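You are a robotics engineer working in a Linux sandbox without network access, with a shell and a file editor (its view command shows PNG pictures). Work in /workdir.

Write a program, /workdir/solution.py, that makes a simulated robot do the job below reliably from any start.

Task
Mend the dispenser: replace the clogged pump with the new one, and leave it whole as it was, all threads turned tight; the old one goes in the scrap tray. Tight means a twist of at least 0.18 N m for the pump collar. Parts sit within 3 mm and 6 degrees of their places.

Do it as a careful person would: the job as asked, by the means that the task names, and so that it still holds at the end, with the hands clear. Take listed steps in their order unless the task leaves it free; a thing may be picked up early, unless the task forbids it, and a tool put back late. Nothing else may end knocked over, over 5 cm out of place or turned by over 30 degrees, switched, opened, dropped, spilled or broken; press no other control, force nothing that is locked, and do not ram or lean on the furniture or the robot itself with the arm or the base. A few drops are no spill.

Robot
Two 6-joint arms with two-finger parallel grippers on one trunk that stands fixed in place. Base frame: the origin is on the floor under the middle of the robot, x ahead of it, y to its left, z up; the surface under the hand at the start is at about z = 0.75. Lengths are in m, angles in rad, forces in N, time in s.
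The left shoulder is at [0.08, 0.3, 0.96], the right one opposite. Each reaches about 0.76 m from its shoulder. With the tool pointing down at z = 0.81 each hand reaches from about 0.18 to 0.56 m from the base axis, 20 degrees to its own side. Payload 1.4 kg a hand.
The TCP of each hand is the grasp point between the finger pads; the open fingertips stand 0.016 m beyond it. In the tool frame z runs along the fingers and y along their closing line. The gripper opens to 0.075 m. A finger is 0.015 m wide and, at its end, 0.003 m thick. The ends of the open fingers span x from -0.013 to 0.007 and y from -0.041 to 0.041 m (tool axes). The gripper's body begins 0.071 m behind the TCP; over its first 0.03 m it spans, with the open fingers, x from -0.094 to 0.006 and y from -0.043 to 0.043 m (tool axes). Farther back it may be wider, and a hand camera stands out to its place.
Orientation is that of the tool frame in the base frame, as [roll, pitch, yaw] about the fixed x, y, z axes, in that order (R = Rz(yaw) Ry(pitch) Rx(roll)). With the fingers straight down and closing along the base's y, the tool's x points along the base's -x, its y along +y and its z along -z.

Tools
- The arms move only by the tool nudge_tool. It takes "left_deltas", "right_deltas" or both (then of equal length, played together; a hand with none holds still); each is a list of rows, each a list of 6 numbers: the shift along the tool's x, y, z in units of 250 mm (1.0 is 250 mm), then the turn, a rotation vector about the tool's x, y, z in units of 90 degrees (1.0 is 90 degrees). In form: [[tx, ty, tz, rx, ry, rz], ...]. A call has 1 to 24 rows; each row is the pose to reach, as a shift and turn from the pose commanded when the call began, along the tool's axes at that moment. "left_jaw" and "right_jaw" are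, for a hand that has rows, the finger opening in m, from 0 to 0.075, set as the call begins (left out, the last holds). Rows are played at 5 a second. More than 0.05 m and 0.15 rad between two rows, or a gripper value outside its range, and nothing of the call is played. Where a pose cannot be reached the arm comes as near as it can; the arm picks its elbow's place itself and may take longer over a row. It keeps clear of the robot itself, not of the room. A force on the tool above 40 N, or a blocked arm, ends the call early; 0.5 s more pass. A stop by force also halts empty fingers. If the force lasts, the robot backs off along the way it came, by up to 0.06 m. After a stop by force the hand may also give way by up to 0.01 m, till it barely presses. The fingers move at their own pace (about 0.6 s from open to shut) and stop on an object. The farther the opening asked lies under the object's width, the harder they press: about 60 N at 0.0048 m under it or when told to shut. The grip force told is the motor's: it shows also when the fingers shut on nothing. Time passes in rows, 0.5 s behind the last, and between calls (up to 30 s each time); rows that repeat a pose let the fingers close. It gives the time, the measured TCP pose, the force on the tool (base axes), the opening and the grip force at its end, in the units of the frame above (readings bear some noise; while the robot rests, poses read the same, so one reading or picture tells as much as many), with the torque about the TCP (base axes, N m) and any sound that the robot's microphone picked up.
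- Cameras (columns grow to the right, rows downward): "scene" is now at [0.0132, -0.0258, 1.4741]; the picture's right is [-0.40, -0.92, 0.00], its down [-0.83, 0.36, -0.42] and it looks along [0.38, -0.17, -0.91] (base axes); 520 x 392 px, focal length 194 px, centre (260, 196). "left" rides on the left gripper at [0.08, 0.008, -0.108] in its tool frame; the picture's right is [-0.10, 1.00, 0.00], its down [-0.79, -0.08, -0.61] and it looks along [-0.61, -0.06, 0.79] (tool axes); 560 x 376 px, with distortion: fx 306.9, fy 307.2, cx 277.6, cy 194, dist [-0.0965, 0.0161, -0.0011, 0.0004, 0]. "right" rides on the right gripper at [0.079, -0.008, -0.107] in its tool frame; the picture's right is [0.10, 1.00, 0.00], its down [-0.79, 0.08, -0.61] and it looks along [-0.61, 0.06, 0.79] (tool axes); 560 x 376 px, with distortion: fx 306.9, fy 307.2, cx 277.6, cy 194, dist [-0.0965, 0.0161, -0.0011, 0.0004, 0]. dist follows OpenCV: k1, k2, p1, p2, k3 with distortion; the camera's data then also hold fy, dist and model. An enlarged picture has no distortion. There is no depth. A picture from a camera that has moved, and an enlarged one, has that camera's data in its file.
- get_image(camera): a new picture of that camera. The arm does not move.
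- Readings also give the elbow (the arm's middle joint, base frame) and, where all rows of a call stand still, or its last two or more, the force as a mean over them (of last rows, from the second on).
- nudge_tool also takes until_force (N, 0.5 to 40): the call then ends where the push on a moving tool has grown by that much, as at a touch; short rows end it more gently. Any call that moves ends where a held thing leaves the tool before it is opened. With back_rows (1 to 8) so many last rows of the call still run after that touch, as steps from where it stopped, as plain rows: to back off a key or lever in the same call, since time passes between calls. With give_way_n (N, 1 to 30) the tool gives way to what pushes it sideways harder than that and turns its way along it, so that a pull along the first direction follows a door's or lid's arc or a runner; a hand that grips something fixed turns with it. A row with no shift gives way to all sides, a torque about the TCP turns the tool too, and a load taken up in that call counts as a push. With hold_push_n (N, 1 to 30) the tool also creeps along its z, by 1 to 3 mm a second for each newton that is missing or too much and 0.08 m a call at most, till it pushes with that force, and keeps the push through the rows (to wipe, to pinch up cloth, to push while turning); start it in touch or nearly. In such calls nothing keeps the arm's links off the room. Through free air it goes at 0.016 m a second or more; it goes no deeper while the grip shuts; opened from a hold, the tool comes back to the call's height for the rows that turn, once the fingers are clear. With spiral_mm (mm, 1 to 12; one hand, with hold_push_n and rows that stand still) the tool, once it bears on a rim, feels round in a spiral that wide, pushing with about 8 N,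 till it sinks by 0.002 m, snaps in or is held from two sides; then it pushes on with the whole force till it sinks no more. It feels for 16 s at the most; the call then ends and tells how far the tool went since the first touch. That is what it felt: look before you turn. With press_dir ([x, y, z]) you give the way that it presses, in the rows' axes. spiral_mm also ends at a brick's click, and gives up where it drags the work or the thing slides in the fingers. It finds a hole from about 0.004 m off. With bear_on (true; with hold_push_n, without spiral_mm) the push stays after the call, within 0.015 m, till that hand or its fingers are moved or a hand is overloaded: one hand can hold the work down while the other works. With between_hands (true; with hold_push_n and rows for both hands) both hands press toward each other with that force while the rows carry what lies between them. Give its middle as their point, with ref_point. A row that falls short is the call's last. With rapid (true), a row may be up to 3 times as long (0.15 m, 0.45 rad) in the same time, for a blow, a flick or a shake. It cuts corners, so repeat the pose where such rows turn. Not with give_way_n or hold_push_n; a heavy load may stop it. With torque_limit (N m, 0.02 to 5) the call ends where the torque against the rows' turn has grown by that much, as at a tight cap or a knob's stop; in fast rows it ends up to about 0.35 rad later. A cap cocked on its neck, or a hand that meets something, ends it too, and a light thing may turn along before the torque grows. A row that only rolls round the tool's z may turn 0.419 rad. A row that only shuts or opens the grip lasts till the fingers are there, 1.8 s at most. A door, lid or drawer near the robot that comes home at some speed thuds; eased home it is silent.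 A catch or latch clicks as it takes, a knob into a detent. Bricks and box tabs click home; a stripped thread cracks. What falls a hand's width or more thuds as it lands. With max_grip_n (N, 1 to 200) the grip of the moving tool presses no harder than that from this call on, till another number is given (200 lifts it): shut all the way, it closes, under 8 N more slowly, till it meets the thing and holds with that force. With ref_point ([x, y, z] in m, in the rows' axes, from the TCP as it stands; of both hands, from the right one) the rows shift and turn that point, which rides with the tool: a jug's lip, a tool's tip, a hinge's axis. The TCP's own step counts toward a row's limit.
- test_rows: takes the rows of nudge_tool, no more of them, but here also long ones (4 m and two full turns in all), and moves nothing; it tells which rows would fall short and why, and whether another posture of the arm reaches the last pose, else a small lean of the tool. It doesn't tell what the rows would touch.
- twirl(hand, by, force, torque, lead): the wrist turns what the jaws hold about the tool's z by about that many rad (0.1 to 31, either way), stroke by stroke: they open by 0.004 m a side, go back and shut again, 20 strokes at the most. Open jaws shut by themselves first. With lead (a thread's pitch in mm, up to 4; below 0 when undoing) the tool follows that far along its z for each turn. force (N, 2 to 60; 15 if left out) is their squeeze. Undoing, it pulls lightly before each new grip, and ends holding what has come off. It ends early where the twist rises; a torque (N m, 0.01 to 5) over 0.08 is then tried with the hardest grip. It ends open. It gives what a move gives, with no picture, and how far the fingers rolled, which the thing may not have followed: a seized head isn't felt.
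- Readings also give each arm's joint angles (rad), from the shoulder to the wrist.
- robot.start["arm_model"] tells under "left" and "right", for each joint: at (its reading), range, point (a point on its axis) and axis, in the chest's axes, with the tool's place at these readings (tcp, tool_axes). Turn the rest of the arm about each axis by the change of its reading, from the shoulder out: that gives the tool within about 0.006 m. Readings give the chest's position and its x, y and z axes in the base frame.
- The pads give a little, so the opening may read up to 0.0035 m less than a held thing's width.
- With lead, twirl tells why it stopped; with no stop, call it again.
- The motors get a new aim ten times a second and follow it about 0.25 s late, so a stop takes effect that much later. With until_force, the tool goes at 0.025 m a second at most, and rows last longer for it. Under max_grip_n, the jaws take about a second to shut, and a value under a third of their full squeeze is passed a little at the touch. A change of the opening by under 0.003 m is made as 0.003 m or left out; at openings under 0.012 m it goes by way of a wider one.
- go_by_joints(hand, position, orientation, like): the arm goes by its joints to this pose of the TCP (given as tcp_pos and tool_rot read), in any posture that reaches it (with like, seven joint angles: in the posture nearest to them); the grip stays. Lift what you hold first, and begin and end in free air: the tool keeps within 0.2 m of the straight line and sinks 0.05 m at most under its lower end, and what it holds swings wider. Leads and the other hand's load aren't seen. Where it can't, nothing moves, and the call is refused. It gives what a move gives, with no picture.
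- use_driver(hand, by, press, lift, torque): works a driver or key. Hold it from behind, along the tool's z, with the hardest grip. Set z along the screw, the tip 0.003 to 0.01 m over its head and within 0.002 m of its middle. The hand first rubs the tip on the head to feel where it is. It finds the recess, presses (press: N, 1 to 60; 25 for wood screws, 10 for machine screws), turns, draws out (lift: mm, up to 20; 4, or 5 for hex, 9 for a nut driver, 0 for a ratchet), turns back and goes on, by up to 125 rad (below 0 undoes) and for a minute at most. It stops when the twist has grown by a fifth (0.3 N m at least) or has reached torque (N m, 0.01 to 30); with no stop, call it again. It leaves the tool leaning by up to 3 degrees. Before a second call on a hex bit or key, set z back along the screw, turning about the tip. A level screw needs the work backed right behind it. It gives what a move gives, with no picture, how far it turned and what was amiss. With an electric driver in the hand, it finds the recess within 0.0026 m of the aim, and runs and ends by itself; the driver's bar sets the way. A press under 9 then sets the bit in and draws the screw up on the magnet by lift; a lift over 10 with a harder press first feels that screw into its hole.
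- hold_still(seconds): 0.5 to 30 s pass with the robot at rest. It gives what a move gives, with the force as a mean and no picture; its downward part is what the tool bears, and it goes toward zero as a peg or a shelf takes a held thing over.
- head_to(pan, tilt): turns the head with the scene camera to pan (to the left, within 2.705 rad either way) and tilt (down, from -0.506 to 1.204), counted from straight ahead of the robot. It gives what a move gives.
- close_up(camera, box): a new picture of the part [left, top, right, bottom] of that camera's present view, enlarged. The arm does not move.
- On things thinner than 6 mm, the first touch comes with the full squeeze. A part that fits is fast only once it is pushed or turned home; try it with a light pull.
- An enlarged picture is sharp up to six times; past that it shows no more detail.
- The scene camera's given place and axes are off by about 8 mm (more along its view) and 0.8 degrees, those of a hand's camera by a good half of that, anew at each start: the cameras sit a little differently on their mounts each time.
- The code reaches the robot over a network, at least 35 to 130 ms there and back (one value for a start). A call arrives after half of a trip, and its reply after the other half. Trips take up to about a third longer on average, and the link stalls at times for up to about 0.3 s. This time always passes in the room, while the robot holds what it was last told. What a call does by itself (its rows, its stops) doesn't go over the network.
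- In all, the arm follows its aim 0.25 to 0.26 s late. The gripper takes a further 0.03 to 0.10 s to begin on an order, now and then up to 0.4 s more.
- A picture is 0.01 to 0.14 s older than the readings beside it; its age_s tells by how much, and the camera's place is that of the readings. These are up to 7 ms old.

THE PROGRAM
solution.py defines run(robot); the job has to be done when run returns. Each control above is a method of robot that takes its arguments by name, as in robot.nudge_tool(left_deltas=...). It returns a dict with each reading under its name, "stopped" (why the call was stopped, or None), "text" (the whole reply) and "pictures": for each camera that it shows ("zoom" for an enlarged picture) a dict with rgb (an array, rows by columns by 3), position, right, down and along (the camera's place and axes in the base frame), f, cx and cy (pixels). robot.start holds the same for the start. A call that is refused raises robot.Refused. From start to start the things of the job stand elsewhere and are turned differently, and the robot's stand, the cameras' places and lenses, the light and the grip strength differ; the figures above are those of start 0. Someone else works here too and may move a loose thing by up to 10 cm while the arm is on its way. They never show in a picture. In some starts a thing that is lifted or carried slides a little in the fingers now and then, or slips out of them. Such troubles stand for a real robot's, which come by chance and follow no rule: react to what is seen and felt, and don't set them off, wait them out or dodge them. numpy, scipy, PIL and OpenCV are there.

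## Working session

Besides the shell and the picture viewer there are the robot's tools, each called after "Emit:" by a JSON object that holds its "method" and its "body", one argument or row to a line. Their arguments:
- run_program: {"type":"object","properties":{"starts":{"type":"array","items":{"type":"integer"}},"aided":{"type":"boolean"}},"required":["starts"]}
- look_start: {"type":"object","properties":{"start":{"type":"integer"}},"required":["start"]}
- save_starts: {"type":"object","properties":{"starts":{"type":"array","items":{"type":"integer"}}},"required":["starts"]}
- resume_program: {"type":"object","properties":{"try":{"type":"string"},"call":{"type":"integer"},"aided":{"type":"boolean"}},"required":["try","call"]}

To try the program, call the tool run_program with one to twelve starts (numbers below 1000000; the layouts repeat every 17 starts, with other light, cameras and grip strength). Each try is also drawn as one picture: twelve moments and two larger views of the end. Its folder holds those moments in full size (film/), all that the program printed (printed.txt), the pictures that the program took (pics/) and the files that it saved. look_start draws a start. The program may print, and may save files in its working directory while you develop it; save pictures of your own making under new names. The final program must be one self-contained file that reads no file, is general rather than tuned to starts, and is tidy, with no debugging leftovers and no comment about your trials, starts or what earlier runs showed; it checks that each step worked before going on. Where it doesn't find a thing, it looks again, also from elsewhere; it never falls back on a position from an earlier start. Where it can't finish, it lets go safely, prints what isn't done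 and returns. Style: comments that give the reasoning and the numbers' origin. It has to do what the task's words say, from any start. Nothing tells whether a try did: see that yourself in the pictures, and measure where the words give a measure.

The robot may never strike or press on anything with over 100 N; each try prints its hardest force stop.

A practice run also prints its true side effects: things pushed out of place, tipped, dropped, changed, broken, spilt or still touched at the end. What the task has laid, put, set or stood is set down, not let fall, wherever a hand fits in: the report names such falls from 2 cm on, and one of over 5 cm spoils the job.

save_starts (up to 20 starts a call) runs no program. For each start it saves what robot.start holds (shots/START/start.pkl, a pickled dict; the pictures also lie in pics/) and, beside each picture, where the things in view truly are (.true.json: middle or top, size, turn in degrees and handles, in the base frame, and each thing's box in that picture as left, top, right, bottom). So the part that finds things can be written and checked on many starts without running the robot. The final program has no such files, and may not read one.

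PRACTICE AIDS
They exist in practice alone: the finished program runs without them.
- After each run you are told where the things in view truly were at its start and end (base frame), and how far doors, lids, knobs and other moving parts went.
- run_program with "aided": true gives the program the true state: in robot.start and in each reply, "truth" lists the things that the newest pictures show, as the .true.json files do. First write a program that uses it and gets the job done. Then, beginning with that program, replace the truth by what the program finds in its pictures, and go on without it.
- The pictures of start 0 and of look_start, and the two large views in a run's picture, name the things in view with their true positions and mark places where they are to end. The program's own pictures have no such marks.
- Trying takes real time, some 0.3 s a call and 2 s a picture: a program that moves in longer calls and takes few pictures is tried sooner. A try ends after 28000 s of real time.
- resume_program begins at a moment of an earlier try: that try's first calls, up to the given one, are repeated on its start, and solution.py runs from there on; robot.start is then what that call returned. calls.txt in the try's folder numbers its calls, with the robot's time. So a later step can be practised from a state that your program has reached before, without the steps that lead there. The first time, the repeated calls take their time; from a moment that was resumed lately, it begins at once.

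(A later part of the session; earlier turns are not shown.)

```bash
cd /workdir && cat src/40_world* src/50_space* src/60_rig*
```

```text
# ------------------------------------------------------------------- world

def doubt(xy, z, tilt, yaw):
    """Standard deviations of a frame, from mm and degrees."""
    return np.array([xy * MM, xy * MM, z * MM, tilt * DEG, tilt * DEG, yaw * DEG])


class World:
    """A Kalman filter over where the hands, cameras and things truly are.

    The hands lie up to 20 mm and 7 degrees from their readings. That error is
    kept as joint offsets, sag under the arm's weight, an offset of the tool and
    a small rest that holds only near the present posture. Each thing hangs on
    a parent (the room, a hand or another thing). Every picture improves all."""

    ARM_DOUBT = np.r_[np.array([0.8, 2.5, 2.5, 3, 1.5, 2.2]) * DEG, np.array([0.15, 0.15, 0.5, 1]) * DEG,
                      doubt(2.5, 5, 0.7, 0.7)]
    REST_DOUBT = doubt(1.5, 1.5, 0.45, 0.45)
    SEATED = doubt(0.1, 0.1, 0.1, 0.5)

    def __init__(self, start):
        chest = np.array(start["chest position"])
        self.chains = {h: Chain(start["arm_model"][h], chest) for h in HANDS}
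        self.x, self.P, self.slots = np.zeros(0), np.zeros((0, 0)), {}
        self.things, self.mounts, self.readings, self.read, self.q, self.levers = {}, {}, start, {}, {}, {}
        self.reset("scene", np.r_[8 * MM, 8 * MM, 15 * MM, [0.8 * DEG] * 3])  # as the task gives it
        self.scene_told = np.eye(4)
        for hand in HANDS:
            self.reset(hand, self.ARM_DOUBT)
            self.reset(hand + " rest", self.REST_DOUBT)
        self.note(start)
        for name in ("scrap", "spares", "bottle"):  # out of sight under the floor till they are found
            self.put(name, None, shift(z=-1), doubt(0, 0, 0, 0))
        for name in ("old pump", "collar", "head", "cover"):
            self.put(name, "bottle", shift(z=SEAT[name]), self.SEATED)
        self.put("new pump", "spares", shift(z=SPARE_SEAT), doubt(1, 0.5, 1, 1))
        self.told_mounts = {h: inv(self.read[h]) @ View(start["pictures"][h]).told for h in HANDS}
        for hand in HANDS:
            self.fit_mount(hand, View(start["pictures"][hand]))

    def reset(self, slot, sigma):
        if slot not in self.slots:
            self.slots[slot] = len(self.x) + np.arange(len(sigma))
            self.x, self.P = np.pad(self.x, (0, len(sigma))), np.pad(self.P, (0, len(sigma)))
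        k = self.slots[slot]
        self.x[k], self.P[k], self.P[:, k] = 0, 0, 0
        self.P[k, k] = sigma ** 2

    def loosen(self, slot, sigma, axes=np.eye(4)):
        """Adds doubt; for a thing, `axes` (in its own frame) are those that it may have moved along and about."""
        R, k = axes[:3, :3], self.slots[slot]
        spread = np.block([[R, np.cross(axes[:3, 3], R.T).T], [0 * R, R]]) * sigma
        self.P[np.ix_(k, k)] += spread @ spread.T

    def note(self, reply):
        """Takes in new readings. The rest of a hand's error fades as its joints move on."""
        if "left_tcp_pos" not in reply:
            return
        self.readings = reply
        for hand in HANDS:
            q = np.array(reply[hand + "_joint angles"])[Chain.JOINTS]
            travel = norm(q - self.q.get(hand, q))
            if travel > 0.004:  # more than the readings' noise
                keep, k = np.exp(-travel / 1.5 - 0.02), self.slots[hand + " rest"]
                self.x[k] *= keep
                self.P[k] *= keep
                self.P[:, k] *= keep
                self.loosen(hand + " rest", self.REST_DOUBT * np.sqrt(1 - keep ** 2))
            self.q[hand], self.levers[hand] = q, self.lever(hand, q)
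            roll, pitch, yaw = reply[hand + "_tool_rot"]
            R = rotation([0, 0, yaw]) @ rotation([0, pitch, 0]) @ rotation([roll, 0, 0])
            self.read[hand] = frame(R, reply[hand + "_tcp_pos"])

    def lever(self, hand, q):
        """How the arm's error terms shift and turn the tool (base axes) in a posture."""
        T, points, J = self.chains[hand].forward(q)
        # Rough link masses (kg), their middles and the joint that carries each.
        links = ((1.4, points[1:3].mean(0), 1), (1.0, points[2:4].mean(0), 2), (0.7, points[4], 3),
                 (0.8, apply(T, [-0.035, 0, -0.1]), 5))
        load = [sum(9.8 * mass * np.cross(middle - points[j], -UP) @ J[3:, j] for mass, middle, k in links if k >= j)
                for j in range(1, 5)]
        return np.hstack([J, J[:, 1:5] * load, np.kron(np.eye(2), T[:3, :3])])

    def width(self, hand):
        return self.readings[hand + "_width"]

    def pose(self, name, x=None):
        """The true frame of a hand or a thing."""
        x = self.x if x is None else x
        if name is None:
            return np.eye(4)
        if name in HANDS:
            error = self.levers[name] @ x[self.slots[name]] + x[self.slots[name + " rest"]]
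            T = self.read[name]
            return frame(rotation(error[3:]) @ T[:3, :3], T[:3, 3] + error[:3])
        parent, T = self.things[name]
        return self.pose(parent, x) @ T @ twist(x[self.slots[name]])

    def place(self, name):
        return self.pose(name)[:3, 3]

    def between(self, parent, name):
        return inv(self.pose(parent)) @ self.pose(name)

    def camera(self, name, x=None):
        x = self.x if x is None else x
        if name == "scene":
            return self.scene_told @ twist(x[self.slots["scene"]])
        return self.pose(name, x) @ self.mounts[name]

    def note_view(self, camera, view):
        """Takes in the camera frame that came with a picture; it has more digits than the readings."""
        if camera == "scene":
            self.scene_told = view.told
        else:
            self.read[camera] = view.told @ inv(self.told_mounts[camera])
        return view

    def as_read(self, hand, goal):
        """What the readings will say when the hand truly is at the goal."""
        q, _ = self.chains[hand].solve(goal, self.q[hand])
        for _ in range(2):
            keep = np.exp(-norm(q - self.q[hand]) / 1.5)
            error = self.lever(hand, q) @ self.x[self.slots[hand]] + keep * self.x[self.slots[hand + " rest"]]
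            read = frame(rotation(-error[3:]) @ goal[:3, :3], goal[:3, 3] - error[:3])
            q, _ = self.chains[hand].solve(read, q)
        return read

    def put(self, name, parent, T, sigma):
        """Hangs a thing on a parent, at T in the parent's frame."""
        self.things[name] = parent, T
        self.reset(name, sigma)

    def rehang(self, name, parent, turn=0.0):
        """Hangs a thing on another parent, where it is; turned about its axis if so told."""
        S, k = spin(turn), self.slots[name]
        T, A = self.between(parent, name) @ S, np.eye(len(self.x))
        A[k] = slopes(lambda x: untwist(inv(self.pose(parent, x) @ T) @ self.pose(name, x) @ S), self.x)[1]
        self.things[name], self.x[k], self.P = (parent, T), 0, A @ self.P @ A.T

    def observe(self, function, sigma):
        """Takes in that function(state) is zero, give or take sigma."""
        miss, J = slopes(function, self.x)
        gain = self.P @ J.T @ np.linalg.inv(J @ self.P @ J.T + np.diag(np.square(sigma)))
        self.x, self.P = self.x - gain @ miss, self.P - gain @ J @ self.P

    def stands(self, name):
        """Takes in that a thing was let go upright on the table."""
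        self.rehang(name, None)
        self.loosen(name, doubt(1, 3, 2, 1))
        self.observe(lambda x: self.pose(name, x)[2, [0, 1, 3]] - [0, 0, TABLE_Z], [0.1 * DEG, 0.1 * DEG, 0.2 * MM])

    def gripped(self, hand, name):
        """Takes in that the jaws have shut on a thing: its axis then lies midway between them."""
        self.rehang(name, hand)
        self.loosen(name, np.r_[0.5 * MM, 3 * MM, 0.5 * MM, 2 * DEG, DEG, 2 * DEG], self.between(name, hand))
        self.loosen(hand + " rest", doubt(0.7, 0.5, 0.2, 0.2))

        def skew(x):
            T = inv(self.pose(hand, x)) @ self.pose(name, x)
            axis, foot = T[:3, 2], T[:3, 3]
            square = np.sin(4 * np.arctan2(T[1, 0], T[1, 1])) / 4 if name == "bottle" else 0  # its sides are flat
            return np.r_[(foot - axis * (axis @ foot))[1], axis[1], square]

        self.observe(skew, [0.5 * MM, DEG, DEG])

    def shake(self, name, far):
        """Adds the doubt that a thing has moved by about `far` metres in the way that it is free to."""
        parent, turn = self.parent(name), far / 0.04
        if parent in HANDS:  # it can slide and swing between the pads
            sigma = np.r_[far, 0.05 * far, far, 0.05 * turn, turn, 0.2 * turn]
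            self.loosen(name, sigma, self.between(name, parent))
        elif parent is None:
            self.loosen(name, np.r_[far, far, 0, 0, 0, turn / 2], frame(self.pose(name)[:3, :3].T))

    def parent(self, name):
        return self.things[name][0] if name in self.things else "lost"

    def root(self, name):
        """The thing that carries it on the table or in a hand; maybe itself."""
        return self.root(self.parent(name)) if self.parent(name) in self.things else name

    def held(self, hand):
        return next((name for name in self.things if self.parent(name) == hand), None)

    def bulk(self, name):
        """(solid, frame) pairs of a hand or a thing."""
        if name in HANDS:
            wrist = self.pose(name) @ ROLL_AXIS @ spin(-self.q[name][-1])
            return hand_bulk(self.pose(name), self.width(name)) + [(solid, wrist) for solid in WRIST]
        return [(solid, self.pose(name)) for solid in SHAPES[name]]

    def skin(self, *names):
        return skin([pair for name in names for pair in self.bulk(name)])

    def family(self, name):
        """A thing and all that sits on it."""
        return [name] + [n for child in self.things if self.parent(child) == name for n in self.family(child)]

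    def finger_frames(self, hand, T):
        return {side: T @ shift(y=side * self.width(hand) / 2) for side in FINGERS}

    def fit_mount(self, hand, view):
        """Finds where a hand's camera sits from the fingers that it sees."""
        mount = self.told_mounts[hand]
        sigma = doubt(5, 6, 0.45, 0.45)  # as the task gives it

        def scene(z):
            T = inv(mount @ twist(sigma * z))
            return self.finger_frames(hand, T), [(PALM[0], T)]

        self.mounts[hand] = mount @ twist(sigma * best_fit(view, FINGERS, scene, 6).z)

    def match(self, camera, view, names):
        """Fits the named things to a picture; everything else only hides them.

        Returns the fit, and how its z changes the state."""
        others = [n for n in self.things if n not in names]
        eye = inv(self.camera(camera))
        fixed = [(solid, eye @ self.pose(n)) for n in others for solid in SHAPES[n] if not solid.clear]
        for hand in HANDS:
            T = eye @ self.pose(hand)
            fixed += [(solid, T) for solid in (PALM[:1] if hand == camera else PALM)]
            fixed += [(solid, F) for side, F in self.finger_frames(hand, T).items() for solid in FINGERS[side]]

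        def frames(x):
            eye = inv(self.camera(camera, x))
            return {name: eye @ self.pose(name, x) for name in names}

        # Only those few directions of the state matter that move the things in this picture.
        values, vectors = np.linalg.eigh(self.P)
        root = vectors * np.sqrt(np.maximum(values, 0))
        now = frames(self.x)
        moves = lambda x: np.concatenate([untwist(inv(now[n]) @ T) * np.repeat([1, 0.05], 3)
                                          for n, T in frames(x).items()])
        _, sizes, ways = np.linalg.svd(slopes(moves, self.x)[1] @ root, full_matrices=False)
        basis = root @ ways[sizes > min(0.03 * MM, sizes[0] / 2)].T
        scene = lambda z: (frames(self.x + basis @ z), fixed)
        return best_fit(view, {n: SHAPES[n] for n in names}, scene, basis.shape[1]), basis

    def accept(self, fit, basis):
        self.x = self.x + basis @ fit.z
        self.P = self.P - basis @ (np.eye(len(fit.z)) - fit.covariance) @ basis.T



# ------------------------------------------------------------------- space

ROOMY = 0.025  # m: more room than this round a hand is no better


def best(options, worth):
    """Of (cost, option) pairs, the option whose worth less its cost is greatest, and that value."""
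    top, choice = -np.inf, None
    for cost, option in sorted(options, key=lambda pair: pair[0]):
        if ROOMY - cost <= top:
            break
        value = worth(option) - cost
        if value > top:
            top, choice = value, option
    return choice, top


class Space:
    """Where a hand can go: its reach, the table, and what stands on it."""

    CELL = 0.005
    CELLS = lattice(np.arange(0, 0.85, CELL), np.arange(-0.7, 0.7, CELL), [TABLE_Z])[:, :, 0]
    CLUTTER_TOP = TABLE_Z + 0.28  # things that are not known count as tall as the leaflet
    # The plate that carries the arms and the arms' feet, as far out as the robot refuses rows there.
    ROBOT = [(box((-200, 165), (-410, 410), (600, 855)), np.eye(4))] + [
        (lathe((855, 90), (1000, 90), x=60), shift(y=y)) for y in (-0.3, 0.3)]

    def __init__(self, world):
        self.world = world
        self.to_edge = self.to_clutter = np.ones(self.CELLS.shape[:2])

    def chart(self, view):
        """Maps the table from the scene camera: what is neither wood nor a known thing is clutter."""
        world, eye = self.world, self.world.camera("scene")
        pixels = view.pixels(apply(inv(eye), self.CELLS))
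        wood = (likeness("wood", view.colours(pixels)) > 0.5) & view.holds(pixels)
        known = np.zeros(wood.size, bool)
        for name in [*world.things, *HANDS]:
            for solid, T in world.bulk(name):
                known |= solid.hides(apply(inv(T), eye[:3, 3]), apply(inv(T), self.CELLS.reshape(-1, 3)), -0.01)
        speck = np.ones((4, 4), np.uint8)  # knots and stains are under 2 cm across
        _, labels, stats, _ = cv2.connectedComponentsWithStats(cv2.morphologyEx(np.uint8(wood), cv2.MORPH_OPEN, speck))
        if len(stats) < 2:
            raise Trouble("the table is not in sight")
        top = np.uint8(labels == 1 + stats[1:, cv2.CC_STAT_AREA].argmax())
        table = cv2.fillConvexPoly(np.zeros_like(top), cv2.convexHull(cv2.findNonZero(top)), 1)
        known = known.reshape(wood.shape)
        clutter = cv2.morphologyEx(table * ~wood * ~known, cv2.MORPH_OPEN, speck)
        clutter |= known * cv2.morphologyEx(clutter, cv2.MORPH_CLOSE, np.ones((1, 31), np.uint8))  # it goes on behind them
        distance = lambda mask: self.CELL * cv2.distanceTransform(mask, cv2.DIST_L2, 5)
        self.to_edge, self.to_clutter = distance(table), distance(1 - clutter) - distance(clutter)

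    def read_map(self, chart, points):
        index = np.round((np.asarray(points)[..., :2] - self.CELLS[0, 0, :2]) / self.CELL).astype(int)
        return chart[tuple(np.moveaxis(np.clip(index, 0, np.array(chart.shape) - 1), -1, 0))]

    def gap(self, points, obstacles):
        clutter = self.read_map(self.to_clutter, points[points[:, 2] < self.CLUTTER_TOP])
        return min([clutter.min(initial=ROOMY)] + [solid.gap(T, points) for solid, T in obstacles])

    def obstacles(self, skip):
        names = [name for name in [*self.world.things, *HANDS] if name not in skip]
        return self.ROBOT + [pair for name in names for pair in self.world.bulk(name)]

    def room(self, hand, frames, opening, skip=(), floor=-0.03):
        """The least room (m) that a hand has in these frames, with what it holds; less near the end of its reach.

        skip: names that don't count as obstacles. It gives up at `floor`."""
        world = self.world
        load = world.family(hand)
        obstacles = self.obstacles([*load, *skip])
        own = skin(hand_bulk(np.eye(4), opening))
        points = np.vstack([own, apply(inv(world.pose(hand)), world.skin(*load[1:]))])
        least = ROOMY
        for T in frames:
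            # The true joints are up to 0.08 rad from the read ones.
            least = min(least, 0.12 * (world.chains[hand].ease(T) - 0.08))
            if least > floor:
                placed = apply(T, points)
                least = min(least, self.gap(placed, obstacles), 10 * (placed[:len(own), 2].min() - TABLE_Z))
            if least <= floor:
                break
        return least

    def sight(self, hand, T, skip):
        """The room round the line from a hand's camera to its fingers, as far as things are concerned."""
        line = apply(T, np.linspace(0.2, 1, 9)[:, None] * self.world.mounts[hand][:3, 3])
        return min(solid.gap(F, line) for solid, F in self.obstacles([*skip, *HANDS]))

    def route(self, hand, goal, opening, skip=()):
        """Frames to pass through to the goal: straight if that is free, else higher or nearer the shoulder."""
        start, chain = self.world.pose(hand), self.world.chains[hand]
        ends = min(self.room(hand, [T], opening, skip) for T in (start, goal))
        raised = lambda T, z: shift(z=z - T[2, 3]) @ T

        def drawn_in(T, z):
            heading, lean, _ = angles_of(T)
            ahead = chain.ahead(T[:3, 3])
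            position = chain.base * [1, 1, 0] + (0.33 + 0.15 * max(np.sin(lean), 0)) * toward(ahead) + z * UP
            return tool(position, ahead + wrap(heading - ahead) / 2, np.clip(lean, 20 * DEG, 70 * DEG))

        top = max(start[2, 3], goal[2, 3])
        routes = [(0, [goal])]
        for k, z in enumerate((top, top + 0.04, top + 0.09, top + 0.16)):
            cost = (k + 1) * 0.002
            routes += [(cost, [raised(start, z), raised(goal, z), goal]), (cost, [raised(start, z), goal]),
                       (cost, [raised(goal, z), goal])]
            if self.world.held(hand) != "bottle":
                routes += [(cost + 0.003, [drawn_in(start, z), goal]), (cost + 0.003, [drawn_in(goal, z), goal]),
                           (cost + 0.005, [drawn_in(start, z), drawn_in(goal, z), goal])]

        def worth(stops):
            frames = [T for a, b in zip([start] + stops, stops) for T in chain.line(a, b, 0.025)]
            # A way can't be roomier than its ends, so it is judged against them.
            return min(self.room(hand, frames, opening, skip, ends - 0.03) + ROOMY - ends, ROOMY)

        stops, _ = best(routes, worth)
        if worth(stops) - ROOMY + ends < min(ends, 0.004) - 0.004:
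            raise Trouble(f"the {hand} hand has no free way")
        return stops


# --------------------------------------------------------------------- rig

FREE = np.zeros(3)  # no force on the tool


class Rig:
    """The robot, moved in true coordinates."""

    STIFFNESS = np.array([75, 75, 75, 10, 10, 10.0])  # N m / rad: the joints' torque over their lag
    ROW_UNITS = np.repeat([0.25, np.pi / 2], 3)

    def __init__(self, robot):
        self.robot, self.world = robot, World(robot.start)
        self.space = Space(self.world)
        self.aim = dict(self.world.read)  # the commanded poses, from which rows count
        self.heard = ""

    def call(self, name, **arguments):
        try:
            reply = getattr(self.robot, name)(**arguments)
        except self.robot.Refused as refusal:
            raise Trouble(f"the robot refused {name}: {refusal}")
        self.world.note(reply)
        self.heard += str(reply.get("heard", ""))
        return reply

    def force(self, hand):
        return np.array(self.world.readings[hand + "_contact_force"])

    def play(self, hand, aims, jaw=None, **options):
        """Commands one pose after the other."""
        if jaw is not None:
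            options[hand + "_jaw"] = float(jaw)
        for first in range(0, len(aims), 24):
            part = aims[first:first + 24]
            options[hand + "_deltas"] = [list(untwist(inv(self.aim[hand]) @ T) / self.ROW_UNITS) for T in part]
            reply = self.call("nudge_tool", **options)
            self.aim[hand] = part[-1]
            if reply["stopped"] or "out of reach" in reply["text"]:
                # A stop leaves both hands commanded to where they are.
                self.aim.update({h: self.world.read[h] for h in (HANDS if reply["stopped"] else [hand])})
                raise Trouble(f"the {hand} hand was stopped: {reply['stopped'] or 'out of reach'}")

    def aim_for(self, hand, goal, load):
        """The command that brings a hand to a true frame.

        load: the force on the tool there, which the soft joints must be wound
        up against. With None they stay wound up as they are."""
        read, now, aim = self.world.as_read(hand, goal), self.world.read[hand], self.aim[hand]
        if load is None:
            return frame(read[:3, :3] @ now[:3, :3].T @ aim[:3, :3], aim[:3, 3] + read[:3, 3] - now[:3, 3])
        chain = self.world.chains[hand]
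        q, _ = chain.solve(read, self.world.q[hand])
        T, _, J = chain.forward(q)
        return read @ inv(T) @ chain.forward(q - J[:3].T @ load / self.STIFFNESS)[0]

    def move(self, hand, *goals, load=None, pace=0.03, **options):
        """In straight lines through true frames, `pace` metres a row."""
        aims = [self.aim[hand]]
        for goal in goals:
            aims += self.world.chains[hand].line(aims[-1], self.aim_for(hand, goal, load), pace)
        self.play(hand, aims[1:] + aims[-1:] * (2 if len(aims) > 4 else 0), **options)  # a long move rings out

    def bear(self, hand, load):
        """Stays where it is, under this force on the tool."""
        self.move(hand, self.world.pose(hand), load=load, pace=0.008)

    def settle(self, hand, goal, within=MM):
        """The soft joints stop short, so the rest of the way is asked for again."""
        for _ in range(4):
            now = self.world.pose(hand)
            miss = (goal - now)[:3, 3] * [1, 1, 0.4]  # friction holds the height more loosely
            if norm(miss) < within and norm(untwist(inv(now) @ goal)[3:]) < 15 * within:
                return
            if norm(self.force(hand)) > 14:  # friction and the bottle give up to 10 N
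                self.bear(hand, FREE)
                raise Trouble(f"something is in the {hand} hand's way")
            self.move(hand, goal)

    def travel(self, hand, goal, jaw=None, load=FREE, skip=(), pace=0.03):
        """To a true frame by a free way."""
        opening = max(self.world.width(hand), jaw or 0)
        self.move(hand, *self.space.route(hand, goal, opening, skip), load=load, jaw=jaw, pace=pace)
        if norm(self.world.place(hand) - goal[:3, 3]) > 0.02:
            raise Trouble(f"something holds the {hand} hand back")

    def jaws(self, hand, opening, force=None):
        options = {} if force is None else {"max_grip_n": force}
        self.play(hand, [self.aim[hand]], opening, **options)
        return self.world.width(hand)

    def lower(self, hand, goal, depth=0.012):
        """Down the vertical through a true frame till the hand is held up, `depth` past it at most.

        Returns how far above the frame it stopped. Friction both stalls the joints for a
        while and reads as up to 3 N, so it takes a stall and a push together."""
        above = lambda: self.world.place(hand)[2] - goal[2, 3]
        still, step = 0, 0.004
        while above() > -depth and still < (2 if self.force(hand)[2] > 3 else 12):
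            before = above()
            self.move(hand, shift(z=before - step) @ goal, pace=0.004)
            still = still + 1 if before - above() < 0.35 * step else 0
        return above()
```

```bash
cd /workdir && cat src/70_scout* src/80_handler*
```

```text
# ------------------------------------------------------------------- scout

class Scout(Rig):
    """The robot's eyes."""

    SEEN = 0.42  # share of an outline that lies on edges; where the thing isn't, chance gives up to 0.3
    SURE = 0.62  # below this, a wider search may well find a better place

    def __init__(self, robot):
        super().__init__(robot)
        self.lenses = {camera: View(picture) for camera, picture in robot.start["pictures"].items()}

    def whole_picture(self, camera):
        return self.world.note_view(camera, View(self.call("get_image", camera=camera)["pictures"][camera]))

    def picture(self, camera, points, margin):
        """A picture, enlarged to some points of the room and `margin` metres round them."""
        lens, points = self.lenses[camera], apply(inv(self.world.camera(camera)), points)
        pixels, pad = lens.pixels(points), lens.f * margin / max(points[:, 2].min(), 0.05)
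        low, high = np.clip([pixels.min(0) - pad, pixels.max(0) + pad], 0, lens.size)
        size = lens.size * np.clip(((high - low) / lens.size).max(), 1 / 6 if camera == "scene" else 1 / 3, 1)
        if size[0] > 0.85 * lens.size[0]:
            return self.whole_picture(camera)
        corner = np.clip((low + high - size) / 2, 0, lens.size - size)
        box = [int(v) for v in np.r_[corner, corner + size]]
        return self.world.note_view(camera, View(self.call("close_up", camera=camera, box=box)["pictures"]["zoom"]))

    def see(self, camera, *names, around=None, margin=0.012):
        """Looks at things and all that is on them. Returns the fit if they are there, give or take a little.

        around: points to enlarge the picture to, if not to all of these things."""
        world = self.world
        roots = list(dict.fromkeys(map(world.root, names)))
        names = [name for root in roots for name in world.family(root)]
        view = self.picture(camera, world.skin(*names) if around is None else around, margin)
        tries, known = [], world.P
        for far in (0.5 * MM, 4 * MM, 15 * MM):
            world.P = known.copy()
            if camera in HANDS:  # the gears' play, and the picture's age
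                world.loosen(camera + " rest", min(far, 3 * MM) * np.repeat([1, 4], 3))
            for root in roots:
                world.shake(root, far)
            fit, basis = world.match(camera, view, names)
            tries.append((fit.score - 3 * len(tries), world.P, fit, basis))
            if min(fit.share[root] for root in roots) > self.SURE:
                break
        _, world.P, fit, basis = max(tries, key=lambda entry: entry[0])
        if fit.found < self.SEEN or fit.score < 6:
            world.P = known
            return None
        world.accept(fit, basis)
        return fit

    def must_see(self, camera, name, *more, **options):
        """As see; the second picture, if one is needed, is a wider one."""
        fit = self.see(camera, name, *more, **options) or self.see(camera, name, *more, margin=0.04)
        if not fit:
            raise Trouble(f"the {name} is not where it was")
        return fit

    def choose(self, camera, view, name, parent, frames, sigma):
        """Tries a thing in several frames on a picture, and keeps the best if it is good."""
        world, tries = self.world, []
        known = dict(world.things), world.x.copy(), world.P.copy()
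        for T in frames:
            world.put(name, parent, T, sigma)
            tries.append((T, *world.match(camera, view, world.family(world.root(name)))))
        T, fit, basis = max(tries, key=lambda entry: entry[1].score)
        if fit.found < self.SEEN or fit.share[name] < self.SEEN or fit.count[name] < 20:
            world.things, world.x, world.P = known
            return None
        world.put(name, parent, T, sigma)
        world.accept(fit, basis)
        return fit

    def table_picture(self, pan=0.0):
        """The part of the table that the hands reach, and a little more."""
        self.call("head_to", pan=pan, tilt=1.1)
        self.whole_picture("scene")  # for where the camera is now
        return self.picture("scene", lattice([0.17, 0.7], [-0.62, 0.56], [TABLE_Z]).reshape(-1, 3), 0)

    def locate(self, name, overview):
        """Finds a thing that stands on the table anew, by its colour and then by its outline."""
        for T in likely_places(overview, self.world.camera("scene"), name):
            view = self.picture("scene", skin([(solid, T) for solid in SHAPES[name]]), 0.04)
            # A fit finds its way from 8 degrees off. Of a square's four like turns, the last known one is kept.
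            T = T @ spin(np.pi / 2 * round((yaw_of(self.world.pose(name)) - yaw_of(T)) / (np.pi / 2)) * (name == "bottle"))
            frames = [T @ spin(turn * DEG) for turn in range(-45, 45, 15)]
            if self.choose("scene", view, name, None, frames, doubt(10, 0.3, 0.1, 8)):
                self.world.loosen(name, doubt(8, 0, 0, 3))  # one view from afar is less sure than it seems
                return True
        return False


# ----------------------------------------------------------------- handler

# The jaws' opening on the way in and out, what they read on the thing (m), and their squeeze (N).
Grip = namedtuple("Grip", "opening width force")
GRIPS = {"bottle": Grip(0.075, 0.0575, 40), "cover": Grip(0.066, 0.052, 30), "head": Grip(0.04, 0.021, 25),
         "collar": Grip(0.048, 0.037, 45), "old pump": Grip(0.024, 0.007, 15), "new pump": Grip(0.024, 0.007, 15)}
BOTTLE_WEIGHT = 4.5  # N; the parts weigh next to nothing


def grip_frame(name, T, heading, lean):
    """The tool frame for taking a thing that stands at T. The fingertips reach 16 mm past the TCP."""
    if name == "bottle":  # high enough for the camera to clear the table, short enough to clear the cover
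        up, short = 76, 12 + 0.6 * (78 - lean / DEG)
    elif "pump" in name:  # by the stem, with the fingers' lowest corner 3 mm over the boss
        up, short = 118 + 16 * np.cos(lean) + 6 * np.sin(lean), 6.4 * np.sin(lean)
    else:  # the small parts as low as leaves 4 mm under the fingertips
        up, short = 72 if name == "cover" else 20, 0
    return tool(apply(T, up * MM * UP) - short * MM * toward(heading), heading, lean)


def ways_to_take(name, T):
    """(cost, heading, lean) of the grips on a thing that stands at T."""
    round_about = [(0, heading * DEG) for heading in range(0, 360, 15)]
    if name == "bottle":  # by its flat sides
        headings, leans = [(0, yaw_of(T) + k * np.pi / 2) for k in range(4)], (78, 68, 58)
    elif name == "head":  # with the nozzle between the fingers
        # Toward the camera it stands clear of them; the other way it has room only within 15 degrees.
        headings = [(abs(off) * 0.15 * MM, yaw_of(T) + (end + off) * DEG)
                    for end, offs in ((90, range(-36, 37, 12)), (-90, (-12, 0, 12))) for off in offs]
        leans = 12, 22, 0
    else:
        # At 12 degrees an upright push runs through the wrist, so the soft joints don't tilt the hand.
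        # The collar is taken square for the wrist to roll it, the old pump from the side to be laid down.
        headings = round_about
        leans = {"cover": (12, 22), "collar": (0, 8), "old pump": (70, 62), "new pump": (20, 30, 40, 50)}[name]
    return [(cost + k * 3 * MM, heading, lean * DEG) for cost, heading in headings for k, lean in enumerate(leans)]


class Handler(Scout):
    """Takes things, carries them and sets them down."""

    def __init__(self, robot):
        super().__init__(robot)
        self.fingers_at = dict.fromkeys(HANDS)  # the thing that is between a hand's fingers, gripped or not
        self.astray = set()  # things that have slipped out and not been seen since

    def rest(self, hand):
        """To the side and up, where the hand hides nothing of the table from the scene camera."""
        side = 1 if hand == "left" else -1
        if self.fingers_at[hand] and self.world.held(hand) in (None, "bottle"):
            raise Trouble(f"the {hand} hand is not clear of the {self.fingers_at[hand]}")
        self.travel(hand, tool([0.26, 0.42 * side, 1.0], 30 * DEG * side, 25 * DEG))

    def awkward(self, hand, T):
        """A small cost for headings that take the wrist from its middle."""
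        return 2 * MM * abs(wrap(angles_of(T)[0] - self.world.chains[hand].ahead(T[:3, 3])))

    def grip_room(self, hand, name, goal, lift=0.02):
        """The room for going in to a grip, for lifting from there, and for the camera to see it."""
        frames, skip = [goal, back(goal, 0.035), shift(z=lift) @ goal], self.world.family(self.world.root(name))
        sight = self.space.sight(hand, goal, skip) + 5 * MM
        return sight if sight < 0 else min(sight, self.space.room(hand, frames, GRIPS[name].opening, skip))

    def choose_grip(self, hands, name, ends=()):
        """The roomiest (hand, tool frame, end) for a thing; the grip must also serve with the thing at one of `ends`."""
        T, lift, options = self.world.pose(name), self.way_up(name), []
        for hand in hands:
            for cost, heading, lean in ways_to_take(name, T):
                goal = grip_frame(name, T, heading, lean)
                options += [(cost + self.awkward(hand, goal) + self.awkward(hand, end @ inv(T) @ goal), (hand, goal, end))
                            for end in ends or [T]]

        def worth(option):
            hand, goal, end = option
            room = self.grip_room(hand, name, goal, lift)
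            return min(room, self.grip_room(hand, name, end @ inv(T) @ goal)) if ends and room > 0 else room

        choice, _ = best(options, worth)
        if worth(choice) < 0:
            raise Trouble(f"there is no room to take the {name}")
        return choice

    def stance(self, hand, goal, opening, distance):
        """A frame about so far before a grip, from which the camera sees the thing."""
        heading, lean, _ = angles_of(goal)
        options = [(abs(more) * 0.15 * MM + 0.02 * (1 - part),
                    back(tool(goal[:3, 3], heading, lean + more * DEG), part * distance))
                   for more in (0, -12, 12, -24, 24, -36) for part in (1, 0.75)]
        return best(options, lambda T: self.space.room(hand, [T], opening))[0]

    def take(self, hand, name, goal):
        """Shuts the jaws on a thing, going in by stages and looking at each."""
        world, grip = self.world, GRIPS[name]
        on_it = inv(world.pose(name)) @ goal
        goal = lambda: world.pose(name) @ on_it
        family = world.family(world.root(name))
        if norm(world.place(hand) - goal()[:3, 3]) > 0.075:
            self.travel(hand, self.stance(hand, goal(), grip.opening, 0.1), jaw=grip.opening)
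            self.must_see(hand, name, margin=0.035)
        self.travel(hand, self.stance(hand, goal(), grip.opening, 0.045), jaw=grip.opening, pace=0.015)
        self.must_see(hand, name)
        self.move(hand, back(goal(), 0.03), pace=0.01)
        self.see(hand, name, around=world.skin(name))
        self.settle(hand, back(goal(), 0.028), 1.5 * MM)
        if self.space.room(hand, [goal()], grip.opening, family) < -3 * MM:
            raise Trouble(f"there is no room at the {name}")
        self.fingers_at[hand] = name
        self.move(hand, goal(), pace=0.008)
        self.see(hand, name, around=world.skin(name))
        self.settle(hand, goal())
        self.shut(hand, name)

    def shut(self, hand, name, force=None):
        grip = GRIPS[name]
        if abs(self.jaws(hand, 0, force or grip.force) - grip.width) > 2.5 * MM:
            raise Trouble(f"the jaws read {self.world.width(hand) / MM:.0f} mm on the {name}")

    def weight(self, hand):
        return -BOTTLE_WEIGHT * UP * (self.world.held(hand) == "bottle")

    def feel(self, hand):
        """Checks by the opening that the hand still has what it took."""
        name = self.world.held(hand)
        if name and self.world.width(hand) < GRIPS[name].width - 3.5 * MM:
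            self.world.rehang(name, None)
            self.astray.add(name)
            raise Trouble(f"the {name} slipped out of the {hand} hand")

    def inspect(self, hand):
        """Checks that the hand still has what it took, and sees how that lies in the fingers."""
        self.feel(hand)
        self.must_see(hand, self.world.held(hand))

    def holding(self, hand, T):
        """The tool frame that brings what the hand holds to T."""
        return T @ inv(self.world.between(hand, self.world.held(hand)))

    def facing(self, hand, T, heading):
        """T turned about the upright so that, with the held thing there, the hand has this heading."""
        turn = heading - angles_of(self.holding(hand, T))[0]
        return frame(rotation(turn * UP) @ T[:3, :3], T[:3, 3])

    def way_up(self, name):
        """How far a thing has to rise to be clear of what it sits in or on."""
        world = self.world
        own, others = world.skin(name), world.skin(*set(world.things) - set(world.family(name)))
        foot = own[own[:, 2].argmin()]
        near = norm(others[:, :2] - world.place(name)[:2]) < norm(own[:, :2] - world.place(name)[:2]).max() + 5 * MM
        return max(others[near, 2].max(initial=0) + 0.012 - foot[2], 0.02)

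    def lift(self, hand, start=None):
        """Lifts the held thing clear, up the vertical through the tool frame `start`."""
        now = self.world.pose(hand)
        start = now if start is None else shift(z=now[2, 3] - start[2, 3]) @ start
        self.move(hand, start, shift(z=self.way_up(self.world.held(hand))) @ start, load=self.weight(hand), pace=0.01)
        self.inspect(hand)

    def bring(self, hand, T, pace=0.03):
        """Carries the held thing to T."""
        self.travel(hand, self.holding(hand, T), load=self.weight(hand), pace=pace)
        self.inspect(hand)
        self.settle(hand, self.holding(hand, T), 2 * MM)

    def open(self, hand, onto=None, load=FREE):
        """Unwinds the soft joints first, or the hand would spring as it lets go. onto: what gets the held thing."""
        with suppress(Trouble):
            self.bear(hand, load)
        if self.world.held(hand):
            self.world.rehang(self.world.held(hand), onto)
        self.jaws(hand, GRIPS[self.fingers_at[hand]].opening)
        self.world.loosen(hand + " rest", doubt(1, 1, 0.4, 0.4))

    def back_off(self, hand):
        self.move(hand, back(self.world.pose(hand), 0.04), load=FREE, pace=0.01)
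        self.fingers_at[hand] = None

    def set_down(self, hand, T):
        """Stands the held thing on the table at T."""
        name = self.world.held(hand)
        self.bring(hand, shift(z=0.015) @ T, pace=0.015 if name == "bottle" else 0.03)
        if abs(self.lower(hand, self.holding(hand, T))) > 0.008:
            raise Trouble(f"the {name} does not rest on the table")
        self.feel(hand)
        self.open(hand)
        self.world.stands(name)
        self.see(hand, name)
        self.back_off(hand)
        self.must_see(hand, name)
```

```bash
cd /workdir && cat src/85_mender* src/90_run*
```

```text
# ------------------------------------------------------------------ mender

class Mender(Handler):
    """The job. The right hand steadies the bottle from the side, the left one works from above.

    What is still to do follows from where each part is, so after any trouble
    the robot can stand back, look at the table anew and go on."""

    PITCH, THREAD = 0.003, 0.009  # m that the collar rises in a turn, and in all till it is free
    # N m as read. The wrist's friction reads up to 0.15, so at TIGHT the collar has 0.3 and more.
    BITES, TIGHT = 0.17, 0.45
    # Heights (m) of a part's foot over the bottle's at which it is lined up:
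    # just clear of what it goes over or into, and just above the narrowest place.
    GATES = {"new pump": (0.133, 0.075), "collar": (0.168, 0.131), "head": (0.165,), "cover": (0.175, 0.112)}

    def __init__(self, robot):
        super().__init__(robot)
        self.seats = {name: shift(z=z) for name, z in SEAT.items()}
        self.home, self.steadied, self.fitted = None, False, set()

    def on_bottle(self, name):
        return self.world.parent(name) == "bottle"

    def rise(self):
        """Straight up, as nothing is known yet of what stands round the hands."""
        for hand in HANDS:
            self.move(hand, tool(self.world.place(hand) + 0.085 * UP, 0, 12 * DEG), load=FREE)

    def survey(self):
        for hand in HANDS:
            self.rest(hand)
        overview = self.table_picture()
        for name in ("scrap", "spares", "bottle"):
            if not self.locate(name, overview):
                raise Trouble(f"the {name} is not to be seen")
        self.space.chart(overview)

    def proceed(self):
        world = self.world
        if world.parent("old pump") != "scrap":
            for name in ("cover", "head", "collar"):
                if self.on_bottle(name):
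                    self.take_off(name)
                if world.held("left") == name:
                    self.park(name)
            self.scrap_old_pump()
        for name in ("new pump", "collar", "head", "cover"):
            if name not in self.fitted:
                if name != "collar" or not self.on_bottle(name):
                    self.put_on(name)
                if name == "collar":
                    self.screw_on()
                if name == "head":
                    self.aim_nozzle()
                self.check_seat(name)
        self.rest("left")
        self.release()
        if norm(untwist(inv(self.home) @ world.pose("bottle")) * np.repeat([1, 0.05], 3)) > 0.01:
            self.carry_bottle([self.home])
        for hand in HANDS:
            self.rest(hand)

    def withdraw(self):
        """Takes the hands off the work. They keep the parts that they carry."""
        self.steadied = False
        for hand in HANDS:
            with suppress(Trouble):
                self.feel(hand)
            with suppress(Trouble):
                if self.world.held(hand) == "bottle":
                    T = self.world.pose("bottle")
                    self.set_down(hand, standing(T[:3, 3], yaw_of(T)))
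                elif self.world.held(hand):
                    self.lift(hand)
                elif self.fingers_at[hand]:
                    self.open(hand)
                    self.back_off(hand)
                self.rest(hand)

    def work(self):
        self.rise()
        for _ in range(4):
            try:
                self.survey()
                self.proceed()
                return
            except Trouble as trouble:
                print(f"{trouble}; looking again")
                self.withdraw()

    # The bottle

    def holder(self, T, heading):
        """The steadying grip: the fingertips end short of the bottle's middle, out of the left hand's way."""
        return shift(*-0.011 * toward(heading)) @ grip_frame("bottle", T, heading, 78 * DEG)

    def work_spot(self):
        """Where the bottle should stand for both hands to work on it, and the holder's heading there."""
        world, space = self.world, self.space
        now, family = world.pose("bottle"), world.family("bottle")
        # Both arms are at their ease a little left of the middle, with the holder pointing away from its shoulder.
        cost = lambda xy, heading: 0.06 * norm(np.subtract(xy, (0.35, 0.07))) + 0.015 * abs(wrap(heading - 35 * DEG))
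        options = [(cost(xy, heading), standing(xy, heading)) for heading in np.arange(20, 55, 7.5) * DEG
                   for xy in lattice(np.arange(0.33, 0.44, 0.01), np.arange(-0.02, 0.2, 0.015)).reshape(-1, 2)]
        stay = 0.006 if self.home is None else 0.02  # what it is worth not to carry it, and not to carry it again
        options += [(cost(now[:2, 3], yaw_of(T)) - stay, T) for T in (now @ spin(k * np.pi / 2) for k in range(4))]
        obstacles = space.obstacles([*family, *HANDS])

        def worth(T):
            room = min(space.read_map(space.to_edge, T[:3, 3]) - 0.045,
                       space.gap(apply(T, SHAPES["bottle"][0].skin), obstacles))
            ahead = world.chains["left"].ahead(T[:3, 3])
            needs = [("left", tool(apply(T, [0, 0, z]), ahead + 30 * DEG, lean * DEG)) for z, lean in ((0.19, 0), (0.27, 25))]
            for hand, pose in needs + [("right", back(self.holder(T, yaw_of(T)), way)) for way in (0, 0.035)]:
                if room > 0:
                    room = min(room, space.room(hand, [pose], 0.075, [*family, *HANDS]))
            return room

        spot, _ = best(options, worth)
        if worth(spot) < 0:
            raise Trouble("there is no place where both hands can work on the bottle")
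        return spot

    def take_bottle(self, hand, goal):
        self.take(hand, "bottle", goal)
        if self.home is None:
            self.home = self.world.pose("bottle")
        self.world.gripped(hand, "bottle")

    def carry_bottle(self, ends):
        """Takes the bottle to one of some places, with whichever hand can."""
        hand, goal, end = self.choose_grip(HANDS, "bottle", ends)
        self.take_bottle(hand, goal)
        self.lift(hand)
        self.set_down(hand, end)
        if hand == "left":
            self.rest(hand)

    def steady(self):
        """The right hand holds the bottle at the work spot."""
        if self.steadied:
            return
        world, spot = self.world, self.work_spot()
        if norm(spot[:3, 3] - world.place("bottle")) > MM or abs(wrap(yaw_of(spot) - yaw_of(world.pose("bottle")), np.pi / 2)) > DEG:
            self.carry_bottle([spot @ spin(k * np.pi / 2) for k in range(4)])
        T = world.pose("bottle")
        self.take_bottle("right", self.holder(T, yaw_of(spot) + wrap(yaw_of(T) - yaw_of(spot), np.pi / 2)))
        self.steadied = True
        self.bear("right", 6 * UP)  # with its own weight, that keeps it down when parts are pulled off
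        world.stands("bottle")
        world.loosen("right rest", doubt(2, 2, 1, 1))
        self.must_see("right", "bottle")

    def release(self):
        if self.steadied:
            self.steadied = False
            self.open("right")
            self.back_off("right")

    # Taking apart

    def pull(self, most):
        """Pulls the left hand up, ever harder up to `most` newtons. Tells whether it came away."""
        start = self.world.pose("left")
        for force in range(3, most + 1, 3):
            self.move("left", shift(z=2 * MM) @ start, load=-force * UP, pace=0.008)
            if self.world.place("left")[2] > start[2, 3] + 0.007:
                return True
        self.bear("left", FREE)
        return False

    def find_nozzle(self):
        """Looks at the head, from other sides if need be, till it is plain where its nozzle points."""
        world, tried = self.world, []
        for _ in range(4):
            T = world.pose("head")
            if tried or norm(world.place("left") - T[:3, 3]) > 0.09:
                options = [(self.awkward("left", goal) + sum(0.01 * (1 + np.cos(heading - old)) ** 2 for old in tried), goal)
                           for heading in np.arange(0, 360, 15) * DEG for goal in [grip_frame("head", T, heading, 12 * DEG)]]
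                goal, _ = best(options, lambda goal: self.grip_room("left", "head", back(goal, 0.03)))
                self.travel("left", self.stance("left", goal, GRIPS["head"].opening, 0.06), jaw=GRIPS["head"].opening)
                self.must_see("left", "head", margin=0.035)
            tried.append(angles_of(world.pose("left"))[0])
            view = self.must_see("left", "head", around=world.skin("head"), margin=0.02).view
            turn = nozzle_turn(view, inv(world.camera("left")) @ world.pose("head"))
            if turn is not None:
                world.rehang("head", world.parent("head"), turn)
                return
        raise Trouble("the head's nozzle is not to be seen")

    def take_off(self, name):
        world = self.world
        self.steady()
        if name == "collar":
            return self.unscrew()
        if name == "head":  # it turns at a touch, but its place is with the nozzle over a side of the bottle
            self.find_nozzle()
            turn = yaw_of(world.between("bottle", "head"))
            self.seats["head"] = shift(z=SEAT["head"]) @ spin(turn - wrap(turn, np.pi / 2))
        self.take("left", name, self.choose_grip(["left"], name)[1])
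        world.gripped("left", name)
        start = world.pose("left")
        if not self.pull(21):
            world.rehang(name, "bottle")
            raise Trouble(f"the {name} does not come off")
        self.lift("left", start)

    def over_bottle(self, z, heading):
        """The frame on the bottle's axis for what the left hand holds, with the hand at this heading."""
        return self.facing("left", self.world.pose("bottle") @ shift(z=z), heading)

    def park(self, name):
        """Stands a part on the table, near by and out of the right hand's way."""
        world, space = self.world, self.space
        bottle, left = world.place("bottle"), world.chains["left"]
        radius = SHAPES[name][0].points[:, 0].max()
        places = lattice(np.arange(0.22, 0.52, 0.015), np.arange(bottle[1] + 0.06, 0.5, 0.015)).reshape(-1, 2)
        places = places[space.read_map(space.to_edge, places) > radius + 0.02]
        # The cover is tall, so it goes farther off and leaves the near room to the others.
        liked = bottle[:2] + ([0, 0.27] if name == "cover" else [0, 0.14])
        options = [(0.05 * norm(xy - liked) + 2 * MM * abs(off), (xy, left.ahead(xy) + off))
                   for xy in places for off in np.arange(-80, 81, 20) * DEG]
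        obstacles, load = space.obstacles(["left", name]), SHAPES[name][0].skin
        frame_of = lambda option: self.facing("left", standing(option[0]), option[1])

        def worth(option):
            room = space.gap(load + [*option[0], TABLE_Z], obstacles) - 0.015
            if room < 0:
                return room
            return min(room, self.grip_room("left", name, self.holding("left", frame_of(option)), 0.06))

        option, _ = best(options, worth)
        if worth(option) < 0:
            raise Trouble(f"there is no room to put the {name} down")
        self.set_down("left", frame_of(option))

    def scrap_old_pump(self):
        world = self.world
        if world.held("right") != "old pump":
            self.rest("left")
            self.release()
            self.take("right", "old pump", self.choose_grip(["right"], "old pump")[1])
            world.gripped("right", "old pump")
            self.lift("right")

        def lying(place, z=0.0):
            """The pump in the tray, on its flange and the end of its tube, the hand on top but for a roll."""
            x, y, turn, roll = place
            pump = world.pose("scrap") @ shift(x, y, SCRAP_FLOOR + z + 0.009) @ spin(turn)
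            pump = pump @ frame(rotation([0, 83.6 * DEG, 0])) @ shift(z=-0.068)
            fingers = world.between("old pump", "right")[:3, 2]
            return pump @ spin(roll - bearing(fingers))

        # The tray's floor is 183 by 113 mm: these places leave 10 mm or more round the pump.
        places = [(x, y, end + skew * DEG, roll * DEG) for x in (-0.012, 0, 0.012) for end in (0, np.pi)
                  for y, skew in ((0, 0), (0, 15), (0, -15), (0, 30), (0, -30), (0.022, 0), (-0.022, 0))
                  for roll in (0, -15, 15)]
        hand_at = lambda place, z=0.0: self.holding("right", lying(place, z))
        options = [(np.abs([x, y, wrap(turn, np.pi), roll]) @ [0.15, 0.1, 0.005, 0.02]
                    + self.awkward("right", hand_at((x, y, turn, roll))), (x, y, turn, roll))
                   for x, y, turn, roll in places]
        worth = lambda place: self.space.room("right", [hand_at(place, z) for z in (0.012, 0.06)],
                                              GRIPS["old pump"].opening, ["scrap"])
        place, _ = best(options, worth)
        if worth(place) < -3 * MM:
            raise Trouble("the scrap tray is out of reach")
        self.bring("right", lying(place, 0.06))
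        self.must_see("right", "scrap", margin=0.03)
        self.bring("right", lying(place, 0.025))
        self.see("right", "scrap")
        if abs(self.lower("right", hand_at(place))) > 0.01:
            raise Trouble("the old pump does not rest in the scrap tray")
        self.feel("right")
        self.open("right", "scrap")
        world.loosen("old pump", doubt(4, 2, 4, 1))
        self.back_off("right")
        self.see("right", "old pump")

    # The collar's thread

    def at_collar(self, heading):
        return grip_frame("collar", self.world.pose("collar"), heading, 0)

    def stroke(self):
        """The headings between which the left hand can turn the collar without meeting the right one."""
        ahead = self.world.chains["left"].ahead(self.world.place("collar"))
        headings = ahead + np.arange(-120, 121, 5) * DEG
        rooms = np.array([self.space.room("left", [self.at_collar(heading)], GRIPS["collar"].opening,
                                          self.world.family("bottle")) for heading in headings])
        runs = np.cumsum(rooms < min(4 * MM, rooms.max() / 2))
        free = headings[runs == runs[rooms.argmax()]][1:]
        if len(free) < 6:
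            raise Trouble("there is no room to turn the collar")
        return free[0], free[-1]

    def regrip(self, heading, force=None):
        self.open("left")
        self.move("left", self.at_collar(heading), load=FREE)
        self.see("left", "collar", around=self.world.skin("collar"), margin=0.03)
        self.settle("left", self.at_collar(heading), 1.5 * MM)
        self.shut("left", "collar", force)

    def wind(self, angle):
        """Takes in that the collar was turned by this much, to the left."""
        parent, T = self.world.things["collar"]
        self.world.things["collar"] = parent, shift(z=self.PITCH * angle / (2 * np.pi)) @ T
        self.world.loosen("collar", doubt(0, 0.4, 0, 0))

    def unscrew(self):
        first, last = self.stroke()
        self.take("left", "collar", self.at_collar(first))
        for _ in range(int(5 * 2 * np.pi / (last - first))):  # the thread has about three turns
            self.wind(last - first)
            self.move("left", self.at_collar(last))
            grip = self.world.between("left", "collar")
            if self.pull(6):
                self.world.put("collar", "left", grip, doubt(1.5, 2, 2, 1))
                self.world.gripped("left", "collar")
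                return self.lift("left")
            self.regrip(first)
        raise Trouble("the collar does not come off")

    # Putting together

    def fetch(self, name):
        world, ends = self.world, []
        if name == "head":
            self.find_nozzle()
            ends = [world.pose("bottle") @ self.seats[name]]
        self.take("left", name, self.choose_grip(["left"], name, ends)[1])
        world.gripped("left", name)
        self.lift("left")

    def neck(self):
        """Points round the top of the dispenser."""
        return apply(self.world.pose("bottle"), lattice([-0.02, 0.02], [-0.02, 0.02], [0.095, 0.175]).reshape(-1, 3))

    def line_up(self, name):
        """Brings the held part down the bottle's axis to its last gate. Returns its frame by height."""
        world = self.world
        family = world.family("bottle")
        ahead = world.chains["left"].ahead(world.place("bottle"))
        # The head goes on with its nozzle as it was if there is room for that; else it is turned afterwards.
        liked = angles_of(self.holding("left", world.pose("bottle") @ self.seats[name]))[0] if name == "head" else ahead
        options = [(abs(off) * (0.015 if name == "head" else 0.002), liked + off) for off in np.arange(-180, 180, 10) * DEG]
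        heading, _ = best(options, lambda heading: self.space.room("left", [
            self.holding("left", self.over_bottle(z, heading)) for z in (SEAT[name], self.GATES[name][0])
        ], GRIPS[name].opening, family))
        turn = yaw_of(inv(world.pose("bottle")) @ self.over_bottle(0, heading))
        at = lambda z: world.pose("bottle") @ shift(z=z) @ spin(turn) if name == "head" else self.over_bottle(z, heading)
        self.bring("left", at(self.GATES[name][0] + 0.008))
        for z in self.GATES[name]:
            self.move("left", self.holding("left", at(z + 0.004)), pace=0.008)
            for _ in range(2):
                for camera, margin in (("right", 0.015), ("left", 0.025)):
                    self.see(camera, name, "bottle", around=self.neck(), margin=margin)
                self.settle("left", self.holding("left", at(z)), 0.6 * MM)
        return at

    def put_on(self, name):
        world = self.world
        self.steady()
        if world.held("left") != name:
            self.fetch(name)
        at = self.line_up(name)
        z = SEAT[name] + self.THREAD * (name == "collar")
        above = lambda: world.between("bottle", name)[2, 3] - z
        press = lambda force, T=np.eye(4): self.move("left", self.holding("left", at(z + above()) @ T), load=force * UP)
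        self.lower("left", self.holding("left", at(z)))
        self.see("right", name, "bottle", around=self.neck())
        # Caught on a rim, it is wriggled under a light push, in a widening spiral.
        for k in range(12):
            if above() < 4 * MM:
                break
            press(4, frame(rotation((-1) ** k * 10 * DEG * UP), 0.3 * MM * k * toward(2.4 * k)))
        else:
            raise Trouble(f"the {name} does not go on")
        if name == "head":
            press(12)
        if name == "cover":  # it snaps home at 15 to 20 N, and pops off at a small pull
            self.heard = ""
            for force in range(12, 37, 4):
                press(force)
                if "snap" in self.heard:
                    break
        self.feel("left")
        self.open("left", "bottle", 2 * UP)
        if above() < 0:  # it can't be lower than its seat: the fingers have slid down on it
            world.put(name, "bottle", shift(z=z) @ spin(yaw_of(world.between("bottle", name))), world.SEATED)
        self.back_off("left")
        if name == "cover" and self.heard.rfind("snap") <= self.heard.rfind("pop"):
            raise Trouble("the cover has not snapped home")

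    def aim_nozzle(self):
        """Turns the head on its stem till the nozzle points as it did, to a third of the 6 degrees allowed."""
        world = self.world
        for left in range(3, -1, -1):
            self.find_nozzle()
            off = yaw_of(inv(self.seats["head"]) @ world.between("bottle", "head"))
            if abs(off) < (2 if left else 4) * DEG:
                return
            if left:
                end = world.pose("head") @ spin(-np.clip(off, -np.pi / 2, np.pi / 2))
                self.take("left", "head", self.choose_grip(["left"], "head", [end])[1])
                world.rehang("head", "left")
                self.move("left", self.holding("left", end))
                self.settle("left", self.holding("left", end))
                self.open("left", "bottle")
                self.back_off("left")
        raise Trouble("the nozzle does not point as it did")

    def check_seat(self, name):
        """Sees from two sides that a part sits on its seat rather than above it, and upright."""
        world, heights, scores = self.world, np.arange(4) * 3 * MM, 0
        seat = shift(z=SEAT[name]) @ spin(yaw_of(world.between("bottle", name)))
        for camera in HANDS:
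            self.see(camera, "bottle", around=self.neck())
            view, fits = self.picture(camera, self.neck(), 0.012), []
            for z in heights:
                world.put(name, "bottle", shift(z=z) @ seat, doubt(0.3, 0.5, 0.7, 1))
                fits.append(world.match(camera, view, world.family("bottle"))[0])
            scores = scores + np.array([[max(fit.score, 0), fit.share[name]] for fit in fits])
            world.put(name, "bottle", shift(z=heights[scores[:, 0].argmax()]) @ seat, doubt(0.5, 1, 1.5, 1))
        if scores[:, 0].argmax() > 0 or scores[0, 1] < 2 * self.SEEN:
            raise Trouble(f"the {name} does not sit right")
        world.put(name, "bottle", self.seats[name], world.SEATED)
        self.fitted.add(name)

    def screw_on(self):
        """Turns the collar down in steps, small ones once it begins to bite, until the twist is well over 0.18 N m."""
        world = self.world
        self.steady()
        first, heading = stroke = self.stroke()
        self.take("left", "collar", self.at_collar(heading))
        twist = 0
        for _ in range(150):  # three turns take about 70 steps
            step = 15 * DEG if twist < self.BITES else 4 * DEG
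            if heading - step < first - 5 * DEG:
                heading = stroke[1]
                self.regrip(heading)
            heading -= step
            self.wind(-step)
            self.move("left", self.at_collar(heading), load=3 * UP)
            if abs(world.width("left") - GRIPS["collar"].width) > 2.5 * MM:
                raise Trouble("the fingers slid off the collar")
            twist = world.readings["left_moment"][2]
            if twist > self.BITES:
                twist = self.call("hold_still", seconds=1)["left_moment"][2]
                if twist > self.TIGHT:
                    break
        else:
            raise Trouble("the collar does not get tight")
        self.open("left")
        self.back_off("left")


def run(robot):
    Mender(robot).work()
```

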